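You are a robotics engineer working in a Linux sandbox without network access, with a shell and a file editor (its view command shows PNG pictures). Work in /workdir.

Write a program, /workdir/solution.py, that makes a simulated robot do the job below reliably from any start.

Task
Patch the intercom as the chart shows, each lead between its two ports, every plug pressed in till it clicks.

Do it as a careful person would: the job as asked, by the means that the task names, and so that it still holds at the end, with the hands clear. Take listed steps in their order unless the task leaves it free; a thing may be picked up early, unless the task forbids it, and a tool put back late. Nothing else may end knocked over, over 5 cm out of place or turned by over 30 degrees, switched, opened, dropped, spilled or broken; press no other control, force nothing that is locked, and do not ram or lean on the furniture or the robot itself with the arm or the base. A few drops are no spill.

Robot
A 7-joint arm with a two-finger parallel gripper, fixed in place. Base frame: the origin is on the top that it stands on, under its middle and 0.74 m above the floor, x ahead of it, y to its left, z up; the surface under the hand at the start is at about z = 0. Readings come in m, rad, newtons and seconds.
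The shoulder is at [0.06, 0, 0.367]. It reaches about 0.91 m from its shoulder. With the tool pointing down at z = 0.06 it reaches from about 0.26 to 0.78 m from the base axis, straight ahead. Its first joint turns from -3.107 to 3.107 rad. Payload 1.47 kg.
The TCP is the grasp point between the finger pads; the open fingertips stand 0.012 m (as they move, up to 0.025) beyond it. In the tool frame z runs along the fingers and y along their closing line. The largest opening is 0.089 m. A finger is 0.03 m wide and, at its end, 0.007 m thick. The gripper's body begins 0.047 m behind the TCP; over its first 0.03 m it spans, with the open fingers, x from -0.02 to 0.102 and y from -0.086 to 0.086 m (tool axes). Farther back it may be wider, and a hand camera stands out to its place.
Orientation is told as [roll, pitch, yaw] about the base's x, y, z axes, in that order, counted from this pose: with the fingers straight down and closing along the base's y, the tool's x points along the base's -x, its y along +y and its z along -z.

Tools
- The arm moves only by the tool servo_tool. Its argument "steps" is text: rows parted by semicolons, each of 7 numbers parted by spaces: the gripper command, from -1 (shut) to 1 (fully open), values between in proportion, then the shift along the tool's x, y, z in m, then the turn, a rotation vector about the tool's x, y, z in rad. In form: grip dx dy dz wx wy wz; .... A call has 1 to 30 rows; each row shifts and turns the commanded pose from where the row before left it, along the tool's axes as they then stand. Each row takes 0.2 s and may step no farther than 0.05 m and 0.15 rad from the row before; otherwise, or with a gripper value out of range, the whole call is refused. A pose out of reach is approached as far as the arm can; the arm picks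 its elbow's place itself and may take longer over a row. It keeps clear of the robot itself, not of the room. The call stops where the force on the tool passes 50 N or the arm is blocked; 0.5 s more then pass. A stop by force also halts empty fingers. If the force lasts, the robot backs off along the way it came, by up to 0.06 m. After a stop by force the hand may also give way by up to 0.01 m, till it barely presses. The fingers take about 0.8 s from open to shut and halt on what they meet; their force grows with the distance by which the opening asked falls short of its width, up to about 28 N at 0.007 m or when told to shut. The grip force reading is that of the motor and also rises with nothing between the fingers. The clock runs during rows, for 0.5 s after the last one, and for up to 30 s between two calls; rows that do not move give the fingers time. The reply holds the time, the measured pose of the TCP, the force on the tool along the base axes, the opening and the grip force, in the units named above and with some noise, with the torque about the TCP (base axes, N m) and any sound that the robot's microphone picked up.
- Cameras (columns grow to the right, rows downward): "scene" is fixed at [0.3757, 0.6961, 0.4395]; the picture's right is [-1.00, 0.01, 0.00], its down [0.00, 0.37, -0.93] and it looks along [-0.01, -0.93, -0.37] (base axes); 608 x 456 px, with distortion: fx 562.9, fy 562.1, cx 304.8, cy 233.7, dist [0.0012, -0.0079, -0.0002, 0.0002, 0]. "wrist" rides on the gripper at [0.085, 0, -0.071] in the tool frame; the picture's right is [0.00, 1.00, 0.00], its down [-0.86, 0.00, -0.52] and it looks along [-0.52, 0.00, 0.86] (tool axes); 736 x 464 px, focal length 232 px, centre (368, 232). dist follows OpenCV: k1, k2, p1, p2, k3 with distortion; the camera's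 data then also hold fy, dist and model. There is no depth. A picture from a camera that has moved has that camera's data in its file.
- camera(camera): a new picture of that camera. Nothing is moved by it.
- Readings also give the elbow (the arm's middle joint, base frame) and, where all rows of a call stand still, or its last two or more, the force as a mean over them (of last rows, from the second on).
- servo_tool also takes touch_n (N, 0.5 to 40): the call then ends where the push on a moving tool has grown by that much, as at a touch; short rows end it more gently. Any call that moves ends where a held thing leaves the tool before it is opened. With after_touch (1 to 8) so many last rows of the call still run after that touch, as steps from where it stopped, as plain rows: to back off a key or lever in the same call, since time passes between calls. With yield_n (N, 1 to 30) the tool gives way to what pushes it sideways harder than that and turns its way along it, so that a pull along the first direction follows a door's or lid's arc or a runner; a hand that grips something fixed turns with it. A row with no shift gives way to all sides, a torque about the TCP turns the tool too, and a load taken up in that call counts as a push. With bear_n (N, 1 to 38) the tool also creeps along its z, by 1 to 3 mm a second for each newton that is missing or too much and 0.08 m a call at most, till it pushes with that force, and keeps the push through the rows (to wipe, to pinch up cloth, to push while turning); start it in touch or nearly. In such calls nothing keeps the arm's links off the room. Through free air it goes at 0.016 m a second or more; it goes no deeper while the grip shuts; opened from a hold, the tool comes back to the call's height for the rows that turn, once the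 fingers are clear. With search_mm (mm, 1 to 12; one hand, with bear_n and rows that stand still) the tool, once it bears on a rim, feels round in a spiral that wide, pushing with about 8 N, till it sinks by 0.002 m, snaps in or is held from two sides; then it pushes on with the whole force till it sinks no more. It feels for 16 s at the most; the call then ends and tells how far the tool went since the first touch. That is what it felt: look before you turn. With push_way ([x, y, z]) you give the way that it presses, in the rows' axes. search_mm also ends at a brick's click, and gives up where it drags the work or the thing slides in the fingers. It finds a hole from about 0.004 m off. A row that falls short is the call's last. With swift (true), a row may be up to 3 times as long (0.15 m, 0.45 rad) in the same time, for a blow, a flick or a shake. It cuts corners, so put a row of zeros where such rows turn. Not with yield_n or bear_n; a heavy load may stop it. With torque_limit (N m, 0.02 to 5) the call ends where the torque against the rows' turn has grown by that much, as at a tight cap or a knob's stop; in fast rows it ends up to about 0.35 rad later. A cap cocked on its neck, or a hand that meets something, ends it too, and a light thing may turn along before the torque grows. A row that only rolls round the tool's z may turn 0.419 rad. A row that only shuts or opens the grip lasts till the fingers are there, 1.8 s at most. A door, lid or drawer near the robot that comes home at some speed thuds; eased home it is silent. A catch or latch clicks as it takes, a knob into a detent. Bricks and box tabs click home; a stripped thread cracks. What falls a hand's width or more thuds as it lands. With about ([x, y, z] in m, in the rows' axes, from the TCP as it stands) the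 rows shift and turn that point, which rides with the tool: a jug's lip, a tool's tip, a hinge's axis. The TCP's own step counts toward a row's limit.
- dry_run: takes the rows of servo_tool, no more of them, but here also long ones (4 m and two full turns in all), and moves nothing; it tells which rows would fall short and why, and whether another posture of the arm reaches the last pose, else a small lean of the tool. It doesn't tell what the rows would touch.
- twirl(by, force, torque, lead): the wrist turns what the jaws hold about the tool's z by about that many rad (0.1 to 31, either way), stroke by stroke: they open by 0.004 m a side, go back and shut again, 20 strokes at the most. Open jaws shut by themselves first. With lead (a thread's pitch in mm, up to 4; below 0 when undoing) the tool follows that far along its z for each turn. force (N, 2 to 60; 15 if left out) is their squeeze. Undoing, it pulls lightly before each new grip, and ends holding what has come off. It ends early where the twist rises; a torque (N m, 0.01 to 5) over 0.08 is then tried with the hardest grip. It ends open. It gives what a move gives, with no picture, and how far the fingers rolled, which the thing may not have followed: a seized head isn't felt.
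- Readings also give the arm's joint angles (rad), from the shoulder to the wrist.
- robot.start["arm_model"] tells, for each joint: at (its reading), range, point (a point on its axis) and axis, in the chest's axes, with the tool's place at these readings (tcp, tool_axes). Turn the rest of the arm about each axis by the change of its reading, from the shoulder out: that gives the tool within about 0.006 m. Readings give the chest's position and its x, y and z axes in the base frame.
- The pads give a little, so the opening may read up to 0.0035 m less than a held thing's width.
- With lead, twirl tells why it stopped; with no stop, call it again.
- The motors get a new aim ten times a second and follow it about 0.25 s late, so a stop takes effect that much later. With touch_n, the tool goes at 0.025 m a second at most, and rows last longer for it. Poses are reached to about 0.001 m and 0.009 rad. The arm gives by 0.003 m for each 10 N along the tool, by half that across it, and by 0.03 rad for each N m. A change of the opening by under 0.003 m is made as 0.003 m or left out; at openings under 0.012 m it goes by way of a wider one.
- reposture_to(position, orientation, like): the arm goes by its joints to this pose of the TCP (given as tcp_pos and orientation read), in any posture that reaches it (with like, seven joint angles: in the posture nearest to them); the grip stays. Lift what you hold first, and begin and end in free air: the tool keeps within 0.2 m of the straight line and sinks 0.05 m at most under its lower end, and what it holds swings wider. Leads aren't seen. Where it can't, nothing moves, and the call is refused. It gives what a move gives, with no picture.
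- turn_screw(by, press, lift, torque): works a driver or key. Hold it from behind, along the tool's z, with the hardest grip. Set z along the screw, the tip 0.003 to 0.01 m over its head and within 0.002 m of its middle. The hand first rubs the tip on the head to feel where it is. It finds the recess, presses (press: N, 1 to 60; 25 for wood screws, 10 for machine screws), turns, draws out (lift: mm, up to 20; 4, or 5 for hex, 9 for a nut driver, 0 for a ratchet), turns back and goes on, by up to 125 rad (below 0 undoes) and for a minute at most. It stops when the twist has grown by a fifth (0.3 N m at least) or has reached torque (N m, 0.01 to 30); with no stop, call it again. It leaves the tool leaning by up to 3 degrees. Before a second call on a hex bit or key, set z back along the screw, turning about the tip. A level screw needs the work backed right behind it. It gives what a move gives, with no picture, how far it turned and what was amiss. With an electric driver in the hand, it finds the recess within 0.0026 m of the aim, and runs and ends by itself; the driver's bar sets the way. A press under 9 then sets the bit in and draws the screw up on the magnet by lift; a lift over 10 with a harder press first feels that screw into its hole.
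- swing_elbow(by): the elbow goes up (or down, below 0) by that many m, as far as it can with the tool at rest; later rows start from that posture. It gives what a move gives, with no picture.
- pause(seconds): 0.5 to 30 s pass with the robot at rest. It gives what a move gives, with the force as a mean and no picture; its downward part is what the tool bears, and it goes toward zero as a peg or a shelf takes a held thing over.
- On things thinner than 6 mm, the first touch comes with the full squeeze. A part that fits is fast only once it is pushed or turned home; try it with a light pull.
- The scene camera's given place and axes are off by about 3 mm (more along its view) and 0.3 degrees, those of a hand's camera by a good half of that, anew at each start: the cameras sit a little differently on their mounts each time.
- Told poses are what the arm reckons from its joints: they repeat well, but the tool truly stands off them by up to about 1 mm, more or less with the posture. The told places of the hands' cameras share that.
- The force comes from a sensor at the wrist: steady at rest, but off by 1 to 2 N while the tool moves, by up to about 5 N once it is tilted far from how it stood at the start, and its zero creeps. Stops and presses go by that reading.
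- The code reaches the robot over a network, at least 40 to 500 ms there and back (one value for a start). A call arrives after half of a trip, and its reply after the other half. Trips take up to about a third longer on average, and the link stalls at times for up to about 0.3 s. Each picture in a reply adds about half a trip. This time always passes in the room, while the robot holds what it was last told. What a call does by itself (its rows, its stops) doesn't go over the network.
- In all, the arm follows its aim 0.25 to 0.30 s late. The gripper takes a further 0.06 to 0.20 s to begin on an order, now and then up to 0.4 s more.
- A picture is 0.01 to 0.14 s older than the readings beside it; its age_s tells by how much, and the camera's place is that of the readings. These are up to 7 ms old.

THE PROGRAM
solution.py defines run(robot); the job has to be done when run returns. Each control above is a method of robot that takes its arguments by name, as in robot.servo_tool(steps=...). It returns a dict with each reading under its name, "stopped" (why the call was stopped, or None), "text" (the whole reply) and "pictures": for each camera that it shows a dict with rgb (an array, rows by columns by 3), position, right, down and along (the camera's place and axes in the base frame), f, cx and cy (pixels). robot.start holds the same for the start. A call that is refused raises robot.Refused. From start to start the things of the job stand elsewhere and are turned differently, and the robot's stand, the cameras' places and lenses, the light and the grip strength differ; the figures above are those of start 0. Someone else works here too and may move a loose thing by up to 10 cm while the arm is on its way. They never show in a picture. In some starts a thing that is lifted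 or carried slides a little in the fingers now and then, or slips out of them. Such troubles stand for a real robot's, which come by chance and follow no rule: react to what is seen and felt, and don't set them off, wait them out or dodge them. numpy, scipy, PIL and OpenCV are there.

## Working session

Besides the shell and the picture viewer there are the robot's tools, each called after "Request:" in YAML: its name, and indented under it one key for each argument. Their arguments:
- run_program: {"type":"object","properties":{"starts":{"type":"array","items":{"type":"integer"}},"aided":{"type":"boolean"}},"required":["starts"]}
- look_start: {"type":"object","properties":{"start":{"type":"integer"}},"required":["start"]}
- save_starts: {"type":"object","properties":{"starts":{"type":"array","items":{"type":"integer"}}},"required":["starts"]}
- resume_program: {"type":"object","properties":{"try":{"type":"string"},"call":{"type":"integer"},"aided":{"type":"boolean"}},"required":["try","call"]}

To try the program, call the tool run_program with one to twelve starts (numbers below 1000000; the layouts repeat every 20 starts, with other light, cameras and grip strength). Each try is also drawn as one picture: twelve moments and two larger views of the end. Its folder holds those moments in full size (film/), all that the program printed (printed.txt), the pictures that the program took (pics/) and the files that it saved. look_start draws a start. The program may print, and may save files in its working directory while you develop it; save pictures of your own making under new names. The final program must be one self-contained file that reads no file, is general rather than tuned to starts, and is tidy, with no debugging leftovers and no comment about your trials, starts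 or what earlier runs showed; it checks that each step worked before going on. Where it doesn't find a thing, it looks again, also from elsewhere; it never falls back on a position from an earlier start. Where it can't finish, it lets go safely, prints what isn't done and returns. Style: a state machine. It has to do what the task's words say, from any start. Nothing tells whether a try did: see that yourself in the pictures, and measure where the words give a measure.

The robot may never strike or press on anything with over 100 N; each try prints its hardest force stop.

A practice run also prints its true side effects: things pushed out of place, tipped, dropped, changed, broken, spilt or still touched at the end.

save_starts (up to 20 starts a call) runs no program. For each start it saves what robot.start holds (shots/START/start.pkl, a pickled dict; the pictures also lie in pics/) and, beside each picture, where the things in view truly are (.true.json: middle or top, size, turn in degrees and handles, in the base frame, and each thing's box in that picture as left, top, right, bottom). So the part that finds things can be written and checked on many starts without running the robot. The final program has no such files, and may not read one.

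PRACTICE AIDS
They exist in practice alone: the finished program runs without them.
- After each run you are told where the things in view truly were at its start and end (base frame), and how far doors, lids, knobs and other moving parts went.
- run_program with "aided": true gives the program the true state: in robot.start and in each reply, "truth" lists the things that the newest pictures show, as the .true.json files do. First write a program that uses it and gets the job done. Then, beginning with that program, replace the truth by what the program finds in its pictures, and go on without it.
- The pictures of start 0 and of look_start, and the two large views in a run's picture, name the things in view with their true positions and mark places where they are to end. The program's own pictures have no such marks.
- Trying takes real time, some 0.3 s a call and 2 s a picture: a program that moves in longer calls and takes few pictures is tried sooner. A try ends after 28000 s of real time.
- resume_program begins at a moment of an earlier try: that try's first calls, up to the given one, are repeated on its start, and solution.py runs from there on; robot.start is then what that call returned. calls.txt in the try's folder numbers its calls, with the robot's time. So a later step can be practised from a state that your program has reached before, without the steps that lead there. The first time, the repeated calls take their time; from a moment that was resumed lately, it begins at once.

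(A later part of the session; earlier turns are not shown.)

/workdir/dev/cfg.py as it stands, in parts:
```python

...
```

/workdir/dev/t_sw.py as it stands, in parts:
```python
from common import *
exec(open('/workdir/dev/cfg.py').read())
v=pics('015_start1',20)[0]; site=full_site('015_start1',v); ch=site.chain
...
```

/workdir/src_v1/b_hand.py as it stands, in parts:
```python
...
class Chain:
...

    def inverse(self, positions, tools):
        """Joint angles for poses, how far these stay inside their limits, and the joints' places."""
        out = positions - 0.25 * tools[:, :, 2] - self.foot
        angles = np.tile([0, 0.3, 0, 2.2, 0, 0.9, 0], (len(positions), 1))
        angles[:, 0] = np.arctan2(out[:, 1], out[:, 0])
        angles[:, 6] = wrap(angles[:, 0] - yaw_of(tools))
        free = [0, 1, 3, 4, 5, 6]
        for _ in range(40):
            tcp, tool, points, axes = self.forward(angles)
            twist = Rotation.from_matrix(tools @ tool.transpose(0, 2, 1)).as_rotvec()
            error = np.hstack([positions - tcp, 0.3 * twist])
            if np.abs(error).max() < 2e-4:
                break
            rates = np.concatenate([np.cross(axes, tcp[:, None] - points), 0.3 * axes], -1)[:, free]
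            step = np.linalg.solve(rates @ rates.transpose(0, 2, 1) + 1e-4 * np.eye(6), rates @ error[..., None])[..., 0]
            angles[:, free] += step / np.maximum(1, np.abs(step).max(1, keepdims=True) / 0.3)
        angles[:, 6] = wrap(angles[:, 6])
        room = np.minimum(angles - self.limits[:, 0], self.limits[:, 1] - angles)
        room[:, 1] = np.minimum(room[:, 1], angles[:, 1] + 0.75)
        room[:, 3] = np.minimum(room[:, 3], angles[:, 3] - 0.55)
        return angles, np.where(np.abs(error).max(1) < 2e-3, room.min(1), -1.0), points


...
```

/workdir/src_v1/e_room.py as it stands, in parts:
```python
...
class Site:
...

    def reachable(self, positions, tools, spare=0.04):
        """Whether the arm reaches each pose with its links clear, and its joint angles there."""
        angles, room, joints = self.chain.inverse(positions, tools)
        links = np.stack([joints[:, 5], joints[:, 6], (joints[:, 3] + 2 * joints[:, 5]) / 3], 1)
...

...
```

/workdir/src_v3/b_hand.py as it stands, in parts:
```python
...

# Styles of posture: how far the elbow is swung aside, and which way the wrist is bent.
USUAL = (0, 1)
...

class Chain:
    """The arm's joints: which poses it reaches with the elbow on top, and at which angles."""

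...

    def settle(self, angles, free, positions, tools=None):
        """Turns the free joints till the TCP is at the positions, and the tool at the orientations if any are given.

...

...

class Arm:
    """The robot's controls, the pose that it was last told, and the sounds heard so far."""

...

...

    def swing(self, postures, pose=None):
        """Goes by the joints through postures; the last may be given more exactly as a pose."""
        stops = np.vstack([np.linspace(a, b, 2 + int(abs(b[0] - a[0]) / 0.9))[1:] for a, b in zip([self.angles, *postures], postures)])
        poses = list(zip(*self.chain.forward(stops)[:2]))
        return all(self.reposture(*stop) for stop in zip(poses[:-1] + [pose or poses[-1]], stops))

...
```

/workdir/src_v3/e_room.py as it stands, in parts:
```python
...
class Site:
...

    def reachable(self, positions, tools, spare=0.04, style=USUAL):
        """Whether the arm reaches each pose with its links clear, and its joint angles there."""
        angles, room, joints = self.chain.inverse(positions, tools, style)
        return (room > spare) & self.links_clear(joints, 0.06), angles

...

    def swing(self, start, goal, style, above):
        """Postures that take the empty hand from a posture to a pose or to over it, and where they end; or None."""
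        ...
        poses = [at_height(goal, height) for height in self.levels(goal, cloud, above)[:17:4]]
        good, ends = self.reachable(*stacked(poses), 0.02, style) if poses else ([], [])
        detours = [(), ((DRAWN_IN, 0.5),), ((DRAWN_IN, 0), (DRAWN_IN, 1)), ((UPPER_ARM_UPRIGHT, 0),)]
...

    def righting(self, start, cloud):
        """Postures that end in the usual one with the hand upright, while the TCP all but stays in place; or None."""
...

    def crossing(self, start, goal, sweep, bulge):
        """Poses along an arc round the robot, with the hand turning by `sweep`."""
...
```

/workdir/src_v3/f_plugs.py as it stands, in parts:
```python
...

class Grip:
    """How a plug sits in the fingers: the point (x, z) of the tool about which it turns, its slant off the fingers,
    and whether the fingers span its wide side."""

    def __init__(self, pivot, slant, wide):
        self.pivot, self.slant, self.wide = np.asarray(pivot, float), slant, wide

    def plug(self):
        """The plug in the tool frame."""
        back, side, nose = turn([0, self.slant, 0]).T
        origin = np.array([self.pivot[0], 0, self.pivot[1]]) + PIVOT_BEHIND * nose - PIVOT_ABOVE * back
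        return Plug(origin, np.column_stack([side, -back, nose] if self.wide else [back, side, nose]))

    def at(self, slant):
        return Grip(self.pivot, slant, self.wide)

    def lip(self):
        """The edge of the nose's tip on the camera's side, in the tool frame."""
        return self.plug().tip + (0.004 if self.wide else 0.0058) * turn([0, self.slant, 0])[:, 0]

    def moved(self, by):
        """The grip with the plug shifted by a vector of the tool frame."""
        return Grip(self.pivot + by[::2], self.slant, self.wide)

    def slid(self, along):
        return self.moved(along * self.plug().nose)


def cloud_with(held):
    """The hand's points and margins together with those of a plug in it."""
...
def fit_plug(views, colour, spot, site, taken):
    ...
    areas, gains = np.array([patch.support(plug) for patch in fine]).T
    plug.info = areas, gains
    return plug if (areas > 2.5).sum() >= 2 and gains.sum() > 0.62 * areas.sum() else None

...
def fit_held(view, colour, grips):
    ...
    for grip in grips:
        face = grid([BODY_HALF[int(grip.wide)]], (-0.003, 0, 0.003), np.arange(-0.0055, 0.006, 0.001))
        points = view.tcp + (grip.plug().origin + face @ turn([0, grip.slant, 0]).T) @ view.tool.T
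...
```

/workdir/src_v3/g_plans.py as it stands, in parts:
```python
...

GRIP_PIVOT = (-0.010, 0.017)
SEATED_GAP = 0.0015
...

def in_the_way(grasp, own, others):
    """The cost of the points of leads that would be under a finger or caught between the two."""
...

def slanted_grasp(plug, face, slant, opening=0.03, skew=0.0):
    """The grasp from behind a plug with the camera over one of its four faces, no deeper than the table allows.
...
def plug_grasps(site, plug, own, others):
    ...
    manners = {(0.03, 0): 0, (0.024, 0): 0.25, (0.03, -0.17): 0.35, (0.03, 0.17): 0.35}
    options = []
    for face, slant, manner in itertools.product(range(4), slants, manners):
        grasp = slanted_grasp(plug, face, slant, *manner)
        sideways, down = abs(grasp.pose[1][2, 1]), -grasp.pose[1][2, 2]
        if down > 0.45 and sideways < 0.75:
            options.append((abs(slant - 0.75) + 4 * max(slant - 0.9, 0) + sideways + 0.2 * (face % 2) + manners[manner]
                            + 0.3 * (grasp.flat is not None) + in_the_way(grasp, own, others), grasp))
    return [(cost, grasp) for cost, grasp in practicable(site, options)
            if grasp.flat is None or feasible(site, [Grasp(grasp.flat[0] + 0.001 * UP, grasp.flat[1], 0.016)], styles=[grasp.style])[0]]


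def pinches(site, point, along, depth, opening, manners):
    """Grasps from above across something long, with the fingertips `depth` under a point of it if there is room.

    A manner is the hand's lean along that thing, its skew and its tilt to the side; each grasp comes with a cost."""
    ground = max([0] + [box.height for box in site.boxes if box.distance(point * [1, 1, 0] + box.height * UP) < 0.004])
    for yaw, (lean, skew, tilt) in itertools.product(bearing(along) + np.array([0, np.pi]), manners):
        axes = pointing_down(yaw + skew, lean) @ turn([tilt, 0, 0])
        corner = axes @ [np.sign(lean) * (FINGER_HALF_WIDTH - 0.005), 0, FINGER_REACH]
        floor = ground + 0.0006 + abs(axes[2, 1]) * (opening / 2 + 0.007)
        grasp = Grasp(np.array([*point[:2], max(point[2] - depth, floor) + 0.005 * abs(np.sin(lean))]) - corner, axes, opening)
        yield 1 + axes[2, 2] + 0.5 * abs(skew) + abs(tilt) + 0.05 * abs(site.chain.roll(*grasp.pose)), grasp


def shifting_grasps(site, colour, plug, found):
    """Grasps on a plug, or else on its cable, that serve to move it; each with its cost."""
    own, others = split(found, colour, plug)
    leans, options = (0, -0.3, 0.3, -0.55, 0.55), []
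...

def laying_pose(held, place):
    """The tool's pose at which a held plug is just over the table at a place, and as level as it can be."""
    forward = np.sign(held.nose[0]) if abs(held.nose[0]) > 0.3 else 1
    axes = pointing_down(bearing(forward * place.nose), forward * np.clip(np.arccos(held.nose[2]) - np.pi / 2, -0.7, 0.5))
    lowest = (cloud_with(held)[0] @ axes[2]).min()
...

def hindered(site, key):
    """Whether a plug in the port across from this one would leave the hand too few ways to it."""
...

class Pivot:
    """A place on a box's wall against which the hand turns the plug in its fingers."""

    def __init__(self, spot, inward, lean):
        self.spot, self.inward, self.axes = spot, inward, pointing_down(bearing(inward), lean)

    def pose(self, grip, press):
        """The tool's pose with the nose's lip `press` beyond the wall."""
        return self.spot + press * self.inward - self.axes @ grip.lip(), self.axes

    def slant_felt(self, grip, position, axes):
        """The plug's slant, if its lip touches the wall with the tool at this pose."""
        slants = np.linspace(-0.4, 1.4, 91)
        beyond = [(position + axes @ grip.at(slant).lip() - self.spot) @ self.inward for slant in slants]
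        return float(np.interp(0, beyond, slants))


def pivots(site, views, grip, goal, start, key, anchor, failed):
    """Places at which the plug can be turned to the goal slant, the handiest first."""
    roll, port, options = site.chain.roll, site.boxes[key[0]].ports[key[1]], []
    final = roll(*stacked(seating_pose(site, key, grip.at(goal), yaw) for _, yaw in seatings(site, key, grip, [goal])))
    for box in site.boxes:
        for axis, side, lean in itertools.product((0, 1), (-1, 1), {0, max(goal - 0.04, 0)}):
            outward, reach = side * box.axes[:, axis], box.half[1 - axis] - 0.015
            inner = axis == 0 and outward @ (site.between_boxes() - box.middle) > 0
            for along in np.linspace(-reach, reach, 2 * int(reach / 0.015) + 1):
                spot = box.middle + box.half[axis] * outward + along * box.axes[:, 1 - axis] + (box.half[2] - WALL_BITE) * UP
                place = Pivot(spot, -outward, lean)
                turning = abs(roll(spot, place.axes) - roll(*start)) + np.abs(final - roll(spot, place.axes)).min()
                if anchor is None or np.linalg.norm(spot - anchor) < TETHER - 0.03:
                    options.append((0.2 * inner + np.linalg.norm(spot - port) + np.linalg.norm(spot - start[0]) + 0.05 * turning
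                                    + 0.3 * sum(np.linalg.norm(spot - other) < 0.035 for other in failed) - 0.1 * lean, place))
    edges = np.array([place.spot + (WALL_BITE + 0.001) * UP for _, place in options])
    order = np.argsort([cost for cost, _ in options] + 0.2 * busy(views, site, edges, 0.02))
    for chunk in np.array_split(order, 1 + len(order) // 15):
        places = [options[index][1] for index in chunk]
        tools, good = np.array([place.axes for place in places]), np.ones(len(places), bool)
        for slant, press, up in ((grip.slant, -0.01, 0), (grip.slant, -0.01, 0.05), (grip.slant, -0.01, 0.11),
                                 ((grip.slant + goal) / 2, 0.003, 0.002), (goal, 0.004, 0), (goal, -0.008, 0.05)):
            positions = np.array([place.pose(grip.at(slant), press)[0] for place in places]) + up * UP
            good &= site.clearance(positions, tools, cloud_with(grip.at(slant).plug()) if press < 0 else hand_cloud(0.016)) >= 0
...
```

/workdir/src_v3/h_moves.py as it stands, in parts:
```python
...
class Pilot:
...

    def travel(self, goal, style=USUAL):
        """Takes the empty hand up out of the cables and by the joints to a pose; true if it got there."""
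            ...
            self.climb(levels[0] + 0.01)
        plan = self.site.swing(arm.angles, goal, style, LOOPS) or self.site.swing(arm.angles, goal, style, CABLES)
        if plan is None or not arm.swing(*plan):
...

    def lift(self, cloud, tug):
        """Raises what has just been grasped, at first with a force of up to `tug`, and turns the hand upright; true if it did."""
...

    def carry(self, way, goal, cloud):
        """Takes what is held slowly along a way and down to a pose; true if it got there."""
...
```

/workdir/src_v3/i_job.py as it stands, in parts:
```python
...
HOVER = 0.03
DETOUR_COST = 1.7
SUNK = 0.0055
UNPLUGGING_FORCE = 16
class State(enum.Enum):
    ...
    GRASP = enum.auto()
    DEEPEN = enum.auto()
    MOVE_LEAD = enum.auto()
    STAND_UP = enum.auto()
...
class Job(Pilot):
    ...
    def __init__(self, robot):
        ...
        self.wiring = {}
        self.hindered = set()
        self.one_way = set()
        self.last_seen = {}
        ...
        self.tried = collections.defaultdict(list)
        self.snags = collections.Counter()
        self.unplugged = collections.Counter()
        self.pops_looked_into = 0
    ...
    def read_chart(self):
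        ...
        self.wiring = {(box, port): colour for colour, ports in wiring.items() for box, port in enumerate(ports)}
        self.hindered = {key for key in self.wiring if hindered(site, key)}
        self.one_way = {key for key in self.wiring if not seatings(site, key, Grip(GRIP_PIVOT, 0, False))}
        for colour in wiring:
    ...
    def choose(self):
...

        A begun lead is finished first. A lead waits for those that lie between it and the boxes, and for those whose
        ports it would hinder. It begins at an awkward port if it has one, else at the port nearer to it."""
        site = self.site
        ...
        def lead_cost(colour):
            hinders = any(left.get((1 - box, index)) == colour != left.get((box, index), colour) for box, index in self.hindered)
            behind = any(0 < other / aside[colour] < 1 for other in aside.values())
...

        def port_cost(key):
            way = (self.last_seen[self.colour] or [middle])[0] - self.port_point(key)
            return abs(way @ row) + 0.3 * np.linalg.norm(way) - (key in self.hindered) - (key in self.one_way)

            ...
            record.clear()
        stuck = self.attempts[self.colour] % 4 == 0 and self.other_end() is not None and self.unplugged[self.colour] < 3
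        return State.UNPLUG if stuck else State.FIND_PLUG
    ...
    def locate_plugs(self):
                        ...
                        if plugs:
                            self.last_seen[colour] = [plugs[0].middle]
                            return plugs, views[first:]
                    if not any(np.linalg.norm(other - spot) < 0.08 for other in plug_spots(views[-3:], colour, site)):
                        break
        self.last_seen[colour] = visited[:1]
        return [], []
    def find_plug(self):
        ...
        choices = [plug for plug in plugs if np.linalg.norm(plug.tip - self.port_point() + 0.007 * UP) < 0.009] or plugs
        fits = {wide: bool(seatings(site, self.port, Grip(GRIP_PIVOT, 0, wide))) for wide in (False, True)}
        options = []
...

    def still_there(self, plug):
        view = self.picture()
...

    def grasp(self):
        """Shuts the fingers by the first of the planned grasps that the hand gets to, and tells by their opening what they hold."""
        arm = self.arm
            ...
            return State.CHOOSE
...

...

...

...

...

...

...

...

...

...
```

```bash
cd /workdir/dev; cat > /tmp/e1.py <<'E'
import sys; sys.path.insert(0,'/workdir/dev')
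from ed import *
# hand
between('b_hand.py','# Styles of posture','class Chain','')
between('b_hand.py','    def settle(self','class Arm','''    def inverse(self, positions, tools):
        """Joint angles for poses, how far these stay inside their limits, and the joints' places."""
        out, free = positions - 0.25 * tools[:, :, 2] - self.foot, [0, 1, 3, 4, 5, 6]
        angles = np.tile([0, 0.4, 0, 2.2, 0, 0.9, 0], (len(positions), 1))
        angles[:, 0], angles[:, 6] = np.arctan2(out[:, 1], out[:, 0]), self.roll(positions, tools)
        for _ in range(40):
            tcp, tool, points, axes = self.forward(angles)
            error = np.hstack([positions - tcp, 0.3 * Rotation.from_matrix(tools @ tool.transpose(0, 2, 1)).as_rotvec()])
            if np.abs(error).max() < 2e-4:
                break
            rates = np.concatenate([np.cross(axes, tcp[:, None] - points), 0.3 * axes], -1)[:, free]
            step = np.linalg.solve(rates @ rates.transpose(0, 2, 1) + 1e-4 * np.eye(6), rates @ error[..., None])[..., 0]
            angles[:, free] += step / np.maximum(1, np.abs(step).max(1, keepdims=True) / 0.3)
        angles[:, 6] = wrap(angles[:, 6])
        _, shoulder, _, elbow, forearm, wrist, flange = angles.T
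        room = np.column_stack([angles - self.limits[:, 0], self.limits[:, 1] - angles, shoulder + 0.75, elbow - 0.55,
                                2.2 - np.abs(forearm), wrist - 0.05, 3.7 - np.abs(forearm + flange)])
        return angles, np.where(np.abs(error).max(1) < 2e-3, room.min(1), -1.0), points


''')
sub('b_hand.py','''    def swing(self, postures, pose=None):
        """Goes by the joints through postures; the last may be given more exactly as a pose."""''','''    def swing(self, postures, pose):
        """Goes by the joints through postures, of which the last is given more exactly as a pose."""''')
sub('b_hand.py','[pose or poses[-1]]','[pose]')
# room
sub('e_room.py','spare=0.04, style=USUAL):','spare=0.04):')
sub('e_room.py','inverse(positions, tools, style)','inverse(positions, tools)')
sub('e_room.py','def swing(self, start, goal, style, above)','def swing(self, start, goal, above)')
sub('e_room.py','0.02, style) if','0.02) if')
between('e_room.py','    def righting','    def crossing','')
# moves
sub('h_moves.py','def travel(self, goal, style=USUAL)','def travel(self, goal)')
sub('h_moves.py','goal, style, LOOPS) or self.site.swing(arm.angles, goal, style, CABLES)','goal, LOOPS) or self.site.swing(arm.angles, goal, CABLES)')
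between('h_moves.py','    def lift(self','    def carry(self','')
# plugs
between('f_plugs.py','class Grip:','def cloud_with','''class Grip:
    """How a plug sits in the fingers: the point (x, z) of the tool about which it turns, its slant off the fingers
    toward the camera, whether they span its wide side, and to which side (1 or -1) it slanted when it was taken."""

    def __init__(self, pivot, slant, wide, side):
        self.pivot, self.slant, self.wide, self.side = np.asarray(pivot, float), slant, wide, side

    def plug(self):
        """The plug in the tool frame."""
        front, across, nose = turn([0, self.slant, 0]).T
        origin = np.array([self.pivot[0], 0, self.pivot[1]]) + PIVOT_BEHIND * nose - self.side * PIVOT_ABOVE * front
        return Plug(origin, np.column_stack([across, -front, nose] if self.wide else [front, across, nose]))

    def at(self, slant):
        return Grip(self.pivot, slant, self.wide, self.side)

    def lip(self, side):
        """The edge of the nose's tip toward the camera (1) or away from it (-1), in the tool frame."""
        return self.plug().tip + side * (0.004 if self.wide else 0.0058) * turn([0, self.slant, 0])[:, 0]

    def moved(self, by):
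        """The grip with the plug shifted by a vector of the tool frame."""
        return Grip(self.pivot + by[::2], self.slant, self.wide, self.side)

    def slid(self, along):
        return self.moved(along * self.plug().nose)


''')
sub('f_plugs.py','''        face = grid([BODY_HALF[int(grip.wide)]], (-0.003''','''        side = -1 if grip.slant < -0.9 else 1
        face = grid([side * BODY_HALF[int(grip.wide)]], (-0.003''')
sub('f_plugs.py','    plug.info = areas, gains\n','')
# plans
between('g_plans.py','GRIP_PIVOT =','def in_the_way','''GRIP_DEPTH = 0.017
SEATED_GAP = 0.0015
UPRIGHT_SLANTS = (0.04, -0.04, 0.1, -0.1, 0.16, -0.16, 0.22, -0.22, 0.28, -0.28, 0.34, -0.34, 0.4)
WALL_BITE = 0.010
FLATTEST_AT_WALL = 1.15


class Grasp:
    """A way to take hold: the tool's pose and the opening on the way there.

    On a plug, `grip` is the grip to expect. On its cable, the plug is `trailing` far off, along the way `toward`."""

    def __init__(self, position, axes, opening, grip=None):
        self.pose, self.opening, self.grip = (position, axes), opening, grip
        self.plug = self.spot = self.toward = None
        self.trailing = 0.0
        self.near = position - 0.035 * axes[:, 2], axes
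        self.hover = self.near[0] + 0.03 * UP, axes


def feasible(site, grasps):
    """Whether the hand can come down to each grasp and rise from it again."""
    positions, tools = stacked(grasp.pose for grasp in grasps)
    good = np.ones(len(grasps), bool)
    for opening in {grasp.opening for grasp in grasps}:
        for back, up in ((0, 0), (0.015, 0), (0.035, 0), (0.035, 0.03), (0.035, 0.08), (0, 0.04), (0, 0.09)):
            rows = np.flatnonzero(good & [grasp.opening == opening for grasp in grasps])
            if len(rows):
                good[rows] = site.clearance(positions[rows] - back * tools[rows, :, 2] + up * UP, tools[rows], hand_cloud(opening)) >= 0
    for back, up in ((0, 0), (0.035, 0.03), (0, 0.1)):
        rows = np.flatnonzero(good)
        if len(rows):
            good[rows] = site.reachable(positions[rows] - back * tools[rows, :, 2] + up * UP, tools[rows], 0.06)[0]
    return good


def practicable(site, options):
    """The cheapest of the (cost, grasp) options that are feasible."""
    options, found = sorted(options, key=lambda option: option[0]), []
    for first in range(0, len(options), 100):
        if len(found) < 25:
            chunk = options[first:first + 100]
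            found += itertools.compress(chunk, feasible(site, [grasp for _, grasp in chunk]))
    return found


''')
between('g_plans.py','def slanted_grasp','def laying_pose','''def plug_grasps(site, key, plug, own, others):
    """Grasps from above on the rear of a plug's body, each with its cost; dear if the plug cannot go on to its port from it.

    The fingers square up a skew or a roll as they shut, or else when the plug is turned in them."""
    @functools.lru_cache
    def seats(pivot, wide, side):
        return bool(seatings(site, key, Grip((pivot, GRIP_DEPTH), 0, wide, side)))

    options = []
    for yaw, lean, tilt in grid(bearing(plug.nose) + np.arange(32) * np.pi / 16, (0, -0.3, 0.3, -0.55, 0.55), (0, -0.15, 0.15, -0.3, 0.3)):
        axes = pointing_down(yaw, lean) @ turn([tilt, 0, 0])
        (ahead, skew, down), faces = plug.nose @ axes, np.abs(axes[:, 1] @ plug.axes[:, :2])
        if abs(skew) > 0.21:
            continue
        slant, side, wide = np.arctan2(ahead, down), 1 if ahead > 0 else -1, bool(faces[0] > faces[1])
        pivot = side * np.clip(0.006 + 0.03 * side * lean, -0.01, 0.01)
        grip = Grip((pivot, GRIP_DEPTH), slant, wide, side)
        cost = 1.5 * abs(skew) + 0.8 * faces.min() + abs(tilt) + 0.5 * abs(lean) + 3 * max(abs(slant) - 1.6, 0)
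        cost += 0.05 * abs(site.chain.roll(plug.middle, axes)) + DETOUR_COST * (not seats(pivot, wide, side))
        for opening, shallower in grid((0.03, 0.023), (0, 0.002, 0.004, 0.006)):
            held = grip.moved(shallower * UP)
            grasp = Grasp(plug.middle - axes @ held.plug().middle, axes, opening, held)
            grasp.spot = plug.middle
            options.append((cost + 35 * (0.03 - opening) + 80 * shallower + in_the_way(grasp, own, others), grasp))
    return practicable(site, options)


def pinch(site, point, axes, opening):
    """The grasp with the fingertips round a point of a cable, as far as what is under it allows."""
    ground = max([0] + [box.height + 0.002 for box in site.boxes if box.distance(point * [1, 1, 0] + box.height * UP) < 0.012])
    corner = axes @ [-np.clip(10 * axes[2, 0], -1, 1) * (FINGER_HALF_WIDTH - 0.005), 0, FINGER_REACH]
    height = max(point[2] - 0.01, ground + 0.0003 + abs(axes[2, 1]) * (opening / 2 + 0.007)) + 0.005 * abs(axes[2, 0])
    return Grasp(np.array([*point[:2], height]) - corner, axes, opening)


def cable_grasps(site, colour, plug, own, others):
    """Grasps on a plug's cable, by which it can be drawn elsewhere; each with its cost."""
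    manners = np.vstack([grid((0, -0.3, 0.3, -0.55, 0.55), [0], [0]), grid((-0.55, 0.55), (-0.6, 0.6), [0]), grid([0], [0], (-0.4, 0.4))])
    options = []
    for point, length, way in along_cable(plug, own):
        piece, aloft = own[np.linalg.norm(own - point, axis=1) < 0.011], bool(point[2] > 0.02)
        if len(piece) < 6 or not 0.01 < length < 0.21 or any(block.distance(point) < 0.05 for block in site.seated_blocks(colour)):
            continue
        spread, ways = np.linalg.eigh(np.cov(piece.T))
        along = ways[:, 2] * np.copysign(1, ways[:, 2] @ way)
        for yaw, (lean, skew, tilt) in itertools.product(bearing(along) + np.array([0, np.pi]), manners):
            axes = pointing_down(yaw + skew, lean) @ turn([tilt, 0, 0])
            if spread[2] > 2.5 * spread[1] and abs(along @ axes[:, 2]) < 0.72 and (aloft or not tilt):
                grasp = pinch(site, piece.mean(0), axes, 0.018 + 0.008 * aloft)
                grasp.spot, grasp.toward, grasp.trailing = point, along, length
                options.append((DETOUR_COST + 1.5 + axes[2, 2] + 0.5 * abs(skew) + 9 * abs(length - 0.02)
                                + 0.05 * abs(site.chain.roll(*grasp.pose)) + in_the_way(grasp, own, others), grasp))
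    return practicable(site, options)


def resting_places(site, views, now, port, tail, length, reach, earlier):
    """Plugs as they could lie on open table, the handiest first, and rather not where they were laid earlier.

    They head away from `tail`, where the cable comes from: about `length` from it and at most `reach`."""
    polar = grid(np.arange(0.24, 0.62, 0.025), np.arange(-2.0, 2.0, 0.07))
    spots = site.chain.foot + polar[:, :1] * np.array([heading(angle) for angle in polar[:, 1]]) + BODY_HALF[1] * UP
    solid = site.boxes + STAND + site.chart_blocks() + [Block(site.between_boxes(), site.boxes[0].axes, [0.1, 0.135, 1])]
    room = np.min([block.distance(spots * [1, 1, 0] + min(block.middle[2], 0.1) * UP) for block in solid], 0)
    kept = (room > 0.05) & (np.linalg.norm(spots - tail, axis=1) < reach) & (np.linalg.norm(spots - port, axis=1) < 0.5)
    spots = spots[kept]
    costs = 0.6 * np.linalg.norm(spots - now.middle, axis=1) + 0.4 * np.linalg.norm(spots - port, axis=1)
    costs += 0.3 * busy(views, site, spots, 0.045) + 1.5 * np.maximum(length - np.linalg.norm(spots - tail, axis=1), 0)
    costs += 1.5 * np.maximum(0.3 - polar[kept, 0], 0) + 2 * np.maximum(0.09 - room[kept], 0)
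    costs += sum(0.3 * np.maximum(1 - np.linalg.norm(spots - other, axis=1) / 0.15, 0) for other in earlier)
    for spot in spots[np.argsort(costs)[:60]]:
        axes = lying_axes(bearing(spot - tail))
        yield Plug(spot - BODY_MIDDLE * axes[:, 2], axes)


''')
sub('g_plans.py','GRIP_DEPTH = 0.017\n','GRIP_DEPTH = 0.017\nDETOUR_COST = 2.0\n')
sub('g_plans.py','-0.7, 0.5))','-0.5, 0.3))')
s=open('/workdir/src/g_plans.py').read(); s=s[:s.index('def hindered')]+'''class Pivot:
    """A place on a box's wall against which the hand turns the plug in its fingers, from one slant to another.

    The hand leans over the box while the plug would otherwise meet the wall too squarely; `last` is the plug's angle
    to the wall in the end."""

    def __init__(self, spot, inward, first, goal, last):
        self.spot, self.inward, self.side = spot, inward, np.sign(first - goal)
        first, goal = self.side * first, self.side * goal
        self.slants = goal, max(first - 0.4, goal + 0.1)
        self.leans = goal - last, max(goal - last, first - FLATTEST_AT_WALL)

    def pose(self, grip, press):
        """The tool's pose with the nose's lip `press` beyond the wall; a flat plug starts lower, as its lip may ride up."""
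        lean = np.interp(self.side * grip.slant, self.slants, self.leans)
        lower = np.interp(self.side * grip.slant - lean, (0.75, FLATTEST_AT_WALL), (0, 0.006))
        axes = pointing_down(bearing(self.side * self.inward), self.side * lean)
        return self.spot + press * self.inward - lower * UP - axes @ grip.lip(self.side), axes

    def beyond(self, grip, position, axes):
        """How far the lip is beyond the wall with the tool at a pose."""
        return (position + axes @ grip.lip(self.side) - self.spot) @ self.inward

    def slant_felt(self, grip, position, axes):
        """The plug's slant, if its lip touches the wall with the tool at this pose."""
        slants = np.arcsin(-axes[2, 0]) + self.side * np.linspace(-0.4, 1.4, 91)
        return float(np.interp(0, [self.beyond(grip.at(slant), position, axes) for slant in slants], slants))


def pivots(site, views, grip, goal, start, key, anchor, failed):
    """Places at which the plug can be turned to the goal slant, the handiest first."""
    roll, port, options = site.chain.roll, site.boxes[key[0]].ports[key[1]], []
    final = roll(*stacked(seating_pose(site, key, grip.at(goal), yaw) for _, yaw in seatings(site, key, grip, [goal])))
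    side = np.sign(grip.slant - goal)
    for box in site.boxes:
        for axis, way, last in itertools.product((0, 1), (-1, 1), {0.04, max(side * goal, 0.04)}):
            outward, reach = way * box.axes[:, axis], box.half[1 - axis] - 0.013
            inner = axis == 0 and outward @ (site.between_boxes() - box.middle) > 0
            for along in np.linspace(-reach, reach, 2 * int(reach / 0.015) + 1):
                spot = box.middle + box.half[axis] * outward + along * box.axes[:, 1 - axis] + (box.half[2] - WALL_BITE) * UP
                place = Pivot(spot, -outward, grip.slant, goal, last)
                there = roll(*place.pose(grip.at(goal), 0))
                turning = abs(there - roll(*start)) + np.abs(final - there).min()
                if anchor is None or np.linalg.norm(spot - anchor) < TETHER - 0.03:
                    options.append((0.2 * inner + np.linalg.norm(spot - port) + np.linalg.norm(spot - start[0]) + 0.05 * turning
                                    + 0.3 * sum(np.linalg.norm(spot - other) < 0.035 for other in failed) + 0.1 * last, place))
    edges = np.array([place.spot + (WALL_BITE + 0.001) * UP for _, place in options])
    order = np.argsort([cost for cost, _ in options] + 0.2 * busy(views, site, edges, 0.02))
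    for chunk in np.array_split(order, 1 + len(order) // 15):
        places = [options[index][1] for index in chunk]
        good = np.ones(len(places), bool)
        for done, press, up in ((0, -0.01, 0), (0, -0.01, 0.05), (0, -0.01, 0.11), (0.25, 0.003, 0.002), (0.6, 0.003, 0.002),
                                (1, 0.004, 0), (1, -0.008, 0.05)):
            now = grip.at(grip.slant + done * (goal - grip.slant))
            positions, tools = stacked(place.pose(now, press) for place in places)
            good &= site.clearance(positions + up * UP, tools, cloud_with(now.plug()) if press < 0 else hand_cloud(0.016)) >= 0
            good &= site.reachable(positions + up * UP, tools, 0.06)[0]
        yield from itertools.compress(places, good)


'''
open('/workdir/src/g_plans.py','w').write(s)
# job
J='i_job.py'
sub(J,'DETOUR_COST = 1.7\n','')
sub(J,'    DEEPEN = enum.auto()\n','')
sub(J,'        self.hindered = set()\n','')
sub(J,"        self.hindered = {key for key in self.wiring if hindered(site, key)}\n","")
sub(J,'Grip(GRIP_PIVOT, 0, False))}','Grip((0.006, GRIP_DEPTH), 0, False, 1))}')
sub(J,"        self.snags = collections.Counter()\n","        self.laid = collections.defaultdict(list)\n        self.snags = collections.Counter()\n")
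sub(J,'''A lead waits for those that lie between it and the boxes, and for those whose
        ports it would hinder. It begins at an awkward port if it has one, else at the port nearer to it."""''','''Those on the robot's side of the boxes, where its hand has least room, come
        before the others, and on each side the nearest. A lead begins at an awkward port if it has one, else at the nearer one."""''')
between(J,'            hinders = any(','\n        def port_cost','''            far_side = aside[colour] * ((site.chain.foot - middle) @ row) < 0
            return abs(aside[colour]) + far_side + 4 * (self.attempts[colour] // 4) - 3 * (colour in site.seated.values())
''')
sub(J,' - (key in self.hindered) - ',' - ')
sub(J,'% 4 == 0 and self.other_end() is not None and self.unplugged[self.colour] < 3','% 7 == 0 and self.other_end() is not None and self.unplugged[self.colour] < 2')
between(J,'        fits = {wide','    def still_there','''        options = []
        for plug in choices:
            options += self.rated(plug, plug_grasps(site, self.port, plug, *split(found, colour, plug)))
        if min((cost for cost, _ in options), default=np.inf) > DETOUR_COST + 0.5:
            found = clutter(views, site, plugs, plugs[0].middle, 0.17, 0.2)
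            for plug in choices:
                options += self.rated(plug, cable_grasps(site, colour, plug, *split(found, colour, plug)))
        options.sort(key=lambda option: option[0])
        self.grasps = [grasp for cost, grasp in options if cost < options[0][0] + 1]
        return State.GRASP if options else State.CHOOSE

    def unplug(self):
        """Pulls out the first plug of a lead whose second one cannot be got at, to draw the lead clear and begin anew."""
        site, key, nothing = self.site, self.other_end(), np.zeros((0, 3))
        self.unplugged[self.colour] += 1
        self.last_seen[self.colour], plug = [self.port_point(key)], seated_plug(site, key)
        del site.seated[key]
        self.grasps = [grasp for _, grasp in self.rated(plug, plug_grasps(site, key, plug, nothing, nothing))]
        return State.GRASP if self.grasps else State.FIND_PLUG

    def rated(self, plug, options):
        """Grasps for a plug, the dearer for each one at the same spot that has come to nothing."""
        for cost, grasp in options:
            grasp.plug = plug
            yield cost + 1.3 * sum(np.linalg.norm(grasp.spot - earlier) < 0.012 for earlier in self.tried[self.colour]), grasp

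''')
between(J,'    def grasp(self)','    # ---- with something','''    def grasp(self):
        """Shuts the fingers by the first of the planned grasps that the hand gets to, and tells by their opening what they hold."""
        arm = self.arm
        grasp = next((grasp for grasp in self.grasps[:12] if self.travel(grasp.hover)), None)
        self.tried[self.colour].append((grasp or self.grasps[0]).spot)
        if grasp is None or grasp.grip is not None and not self.still_there(grasp.plug):
            return State.CHOOSE
        arm.set_jaws(grasp.opening)
        arm.follow([grasp.near, grasp.pose], step=0.004, touch_n=5)
        short, self.taken = (grasp.pose[0] - arm.position) @ arm.axes, grasp
        if np.linalg.norm(short) < 0.007:
            calm = arm.jaws(0)
            if grasp.grip is not None and calm and self.holding() and arm.opening < 0.0225:
                self.grip = grasp.grip.moved(short)
                self.load = self.grip.plug()
                lifted = self.lift(UNPLUGGING_FORCE if grasp.plug.nose[2] < -0.9 else SNAG_FORCE)
                if not lifted or self.rounds[State.UNPLUG] or self.grip.pivot[1] > FINGER_REACH:
                    return State.MOVE_LEAD
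                return State.STAND_UP
            if grasp.grip is None and 0.001 < arm.opening < 0.0225:
                self.load = Plug(np.array([0, 0, FINGER_REACH - 0.008]), arm.axes.T @ lying_axes(bearing(grasp.toward)))
                self.lift(SNAG_FORCE)
                return State.MOVE_LEAD
            arm.jaws(grasp.opening)
        arm.follow([(arm.aim[0] - 0.004 * arm.axes[:, 2], arm.aim[1])])
        arm.follow([grasp.near, grasp.hover], touch_n=SNAG_FORCE)
        arm.jaws(LOOKING_OPENING)
        return State.CHOOSE

    def lift(self, tug):
        """Raises what has just been grasped a little, with a force of up to `tug`; true if it came."""
        self.arm.shift(0.003 * UP)
        return self.arm.shift(0.015 * UP, step=0.005, touch_n=tug)

    def move_lead(self):
        """Takes a plug that cannot be stood up as it is held, or its cable, to open table."""
        self.lay(self.load, self.taken.trailing, 0.3 if self.rounds[State.UNPLUG] else 0.16)
        return State.FIND_PLUG if self.rounds[State.MOVE_LEAD] + self.rounds[State.UNPLUG] < 2 else State.CHOOSE

''')
sub(J,'now, self.port_point(), *cable))','now, self.port_point(), *cable, self.laid[self.colour]))')
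sub(J,', styles=[USUAL])[0]), 5)',')[0]), 5)')
sub(J,'''.middle]
        self.let_go()

    def let_go''','''.middle]
        self.laid[self.colour] += self.last_seen[self.colour]
        self.let_go()

    def let_go''')
between(J,'    def stand_up(self)','    def tip_at','''    def stand_up(self):
        """Turns the plug upright in the fingers by pushing its nose against a wall of a box."""
        arm, site, grip = self.arm, self.site, self.grip
        by_faces = arm.opening < 0.017
        grip.wide = arm.opening > 0.015 if by_faces else grip.wide
        slants = [slant for slant, _ in seatings(site, self.port, grip)]
        if not slants or self.rounds[State.STAND_UP] > 4 or not self.holding():
            return State.PUT_DOWN
        if min(abs(grip.slant - slant) for slant in slants) < 0.08 and abs(grip.slant) < abs(slants[0]) + 0.15:
            return State.BRING if by_faces else State.PUT_DOWN
        goal = min(slants, key=lambda slant: abs(slant) + 0.1 * abs(slant - grip.slant))
        places = list(itertools.islice(pivots(site, self.views, grip, goal, arm.aim, self.port, self.anchor(), self.touched), 5))
        index = self.carry_to([(position + 0.03 * UP, axes) for position, axes in (place.pose(grip, -0.01) for place in places)])
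        if index is None or not self.holding():
            return State.PUT_DOWN
        self.grip = fit_held(self.picture(), self.colour, [grip.slid(along) for along in np.arange(-0.008, 0.0081, 0.0005)]) or grip
        place, idle = places[index], arm.rest()
        self.touched.append(place.spot)
        if self.touch_wall(place, idle):
            self.turn_on_wall(place, goal, idle)
        away, axes = arm.position - 0.008 * place.inward, arm.aim[1]
        arm.follow([(away, axes), (away, axes), (away + 0.02 * UP, axes)], step=0.01)
        return State.STAND_UP

    def touch_wall(self, place, idle):
        """Brings the nose lightly to the wall and corrects the grip by where that is felt; true if it is about as expected."""
        arm, grip = self.arm, self.grip
        if not arm.follow([place.pose(grip, -0.009)], step=0.005, touch_n=4):
            return False
        arm.follow([place.pose(grip, 0.012)], step=0.002, touch_n=2.5)
        for _ in range(4):
            if (idle - arm.rest()) @ place.inward > 1.5:
                early = -place.beyond(grip, arm.position, arm.axes)
                if abs(early) > 0.004 * self.rounds[State.STAND_UP]:
                    break
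                sideways = abs((arm.axes @ grip.plug().nose) @ place.inward)
                self.grip = grip.moved(np.interp(sideways, (0.6, 0.9), (0.6, 1)) * early * place.inward @ arm.axes)
                self.grip = self.grip.at(place.slant_felt(self.grip, arm.position, arm.axes))
                return True
            arm.shift(0.0015 * place.inward)
        return False

    def turn_on_wall(self, place, goal, idle):
        """Loads the nose against the wall, then leads the hand round it; the arm's give is carried along."""
        arm, first = self.arm, place.side * (self.grip.slant - goal)
        for _ in range(20):
            left, push = place.side * (self.grip.slant - goal), (idle - arm.force) @ place.inward
            if left < 0.025 or push > 30:
                break
            give = (arm.aim[0] - arm.position) @ place.inward
            if push < 8 and left > first - 0.06:
                arm.follow([place.pose(self.grip, give + min(0.004, 0.025 * left))], step=0.003)
            else:
                arm.follow([place.pose(self.grip.at(goal + place.side * max(left - 0.25, 0.25 * left - 0.01)), give)], step=0.003)
            self.grip = self.grip.at(place.slant_felt(self.grip, arm.position, arm.axes))
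            if left - 0.01 < place.side * (self.grip.slant - goal) < 0.06:
                break

''')
sub(J,'self.grip = Grip(GRIP_PIVOT, self.grip.slant, self.grip.wide)','self.grip = self.grip.moved((GRIP_DEPTH - self.grip.pivot[1]) * UP)')
sub(J,'tips = arm.clicks, axes @ [-0.011, 0, FINGER_REACH]','tips = arm.clicks, axes @ [self.grip.pivot[0], 0, FINGER_REACH]')
sub(J,'(self.attempts, self.tried, self.snags)','(self.attempts, self.tried, self.laid, self.snags)')
E
python3 /tmp/e1.py; grep -n "GRIP_PIVOT\|USUAL\|style\|felt_something\|ROLL_PLAY" ../src/*.py
```

```text
../src/b_hand.py:149:    def felt_something(self):
../src/h_moves.py:38:            if not arm.felt_something():
```

```bash
cd /workdir && wc -l src/*.py && cat dev/build.sh dev/mk.sh
```

```text
   124 src/a_geometry.py
   188 src/b_hand.py
    75 src/c_view.py
   218 src/d_site.py
   185 src/e_room.py
   290 src/f_plugs.py
   229 src/g_plans.py
    92 src/h_moves.py
   531 src/i_job.py
  1932 total
#!/bin/sh
cat /workdir/src/[a-y]_*.py "$@" > /workdir/solution.py && python3 -c "import ast;ast.parse(open('/workdir/solution.py').read())"
#!/bin/sh
# mk.sh LIMIT STOP_AT [state file]
cd /workdir; { echo; echo "LIMIT=${1:-3000}; STOP_AT=${2:-10}"; if [ -n "$3" ]; then python3 -c "print('RESUME=%r'%open('$3','rb').read().hex())"; else echo "RESUME=None"; fi; } > dev/cfg.py
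sh dev/build.sh dev/cfg.py dev/dbg.py
```

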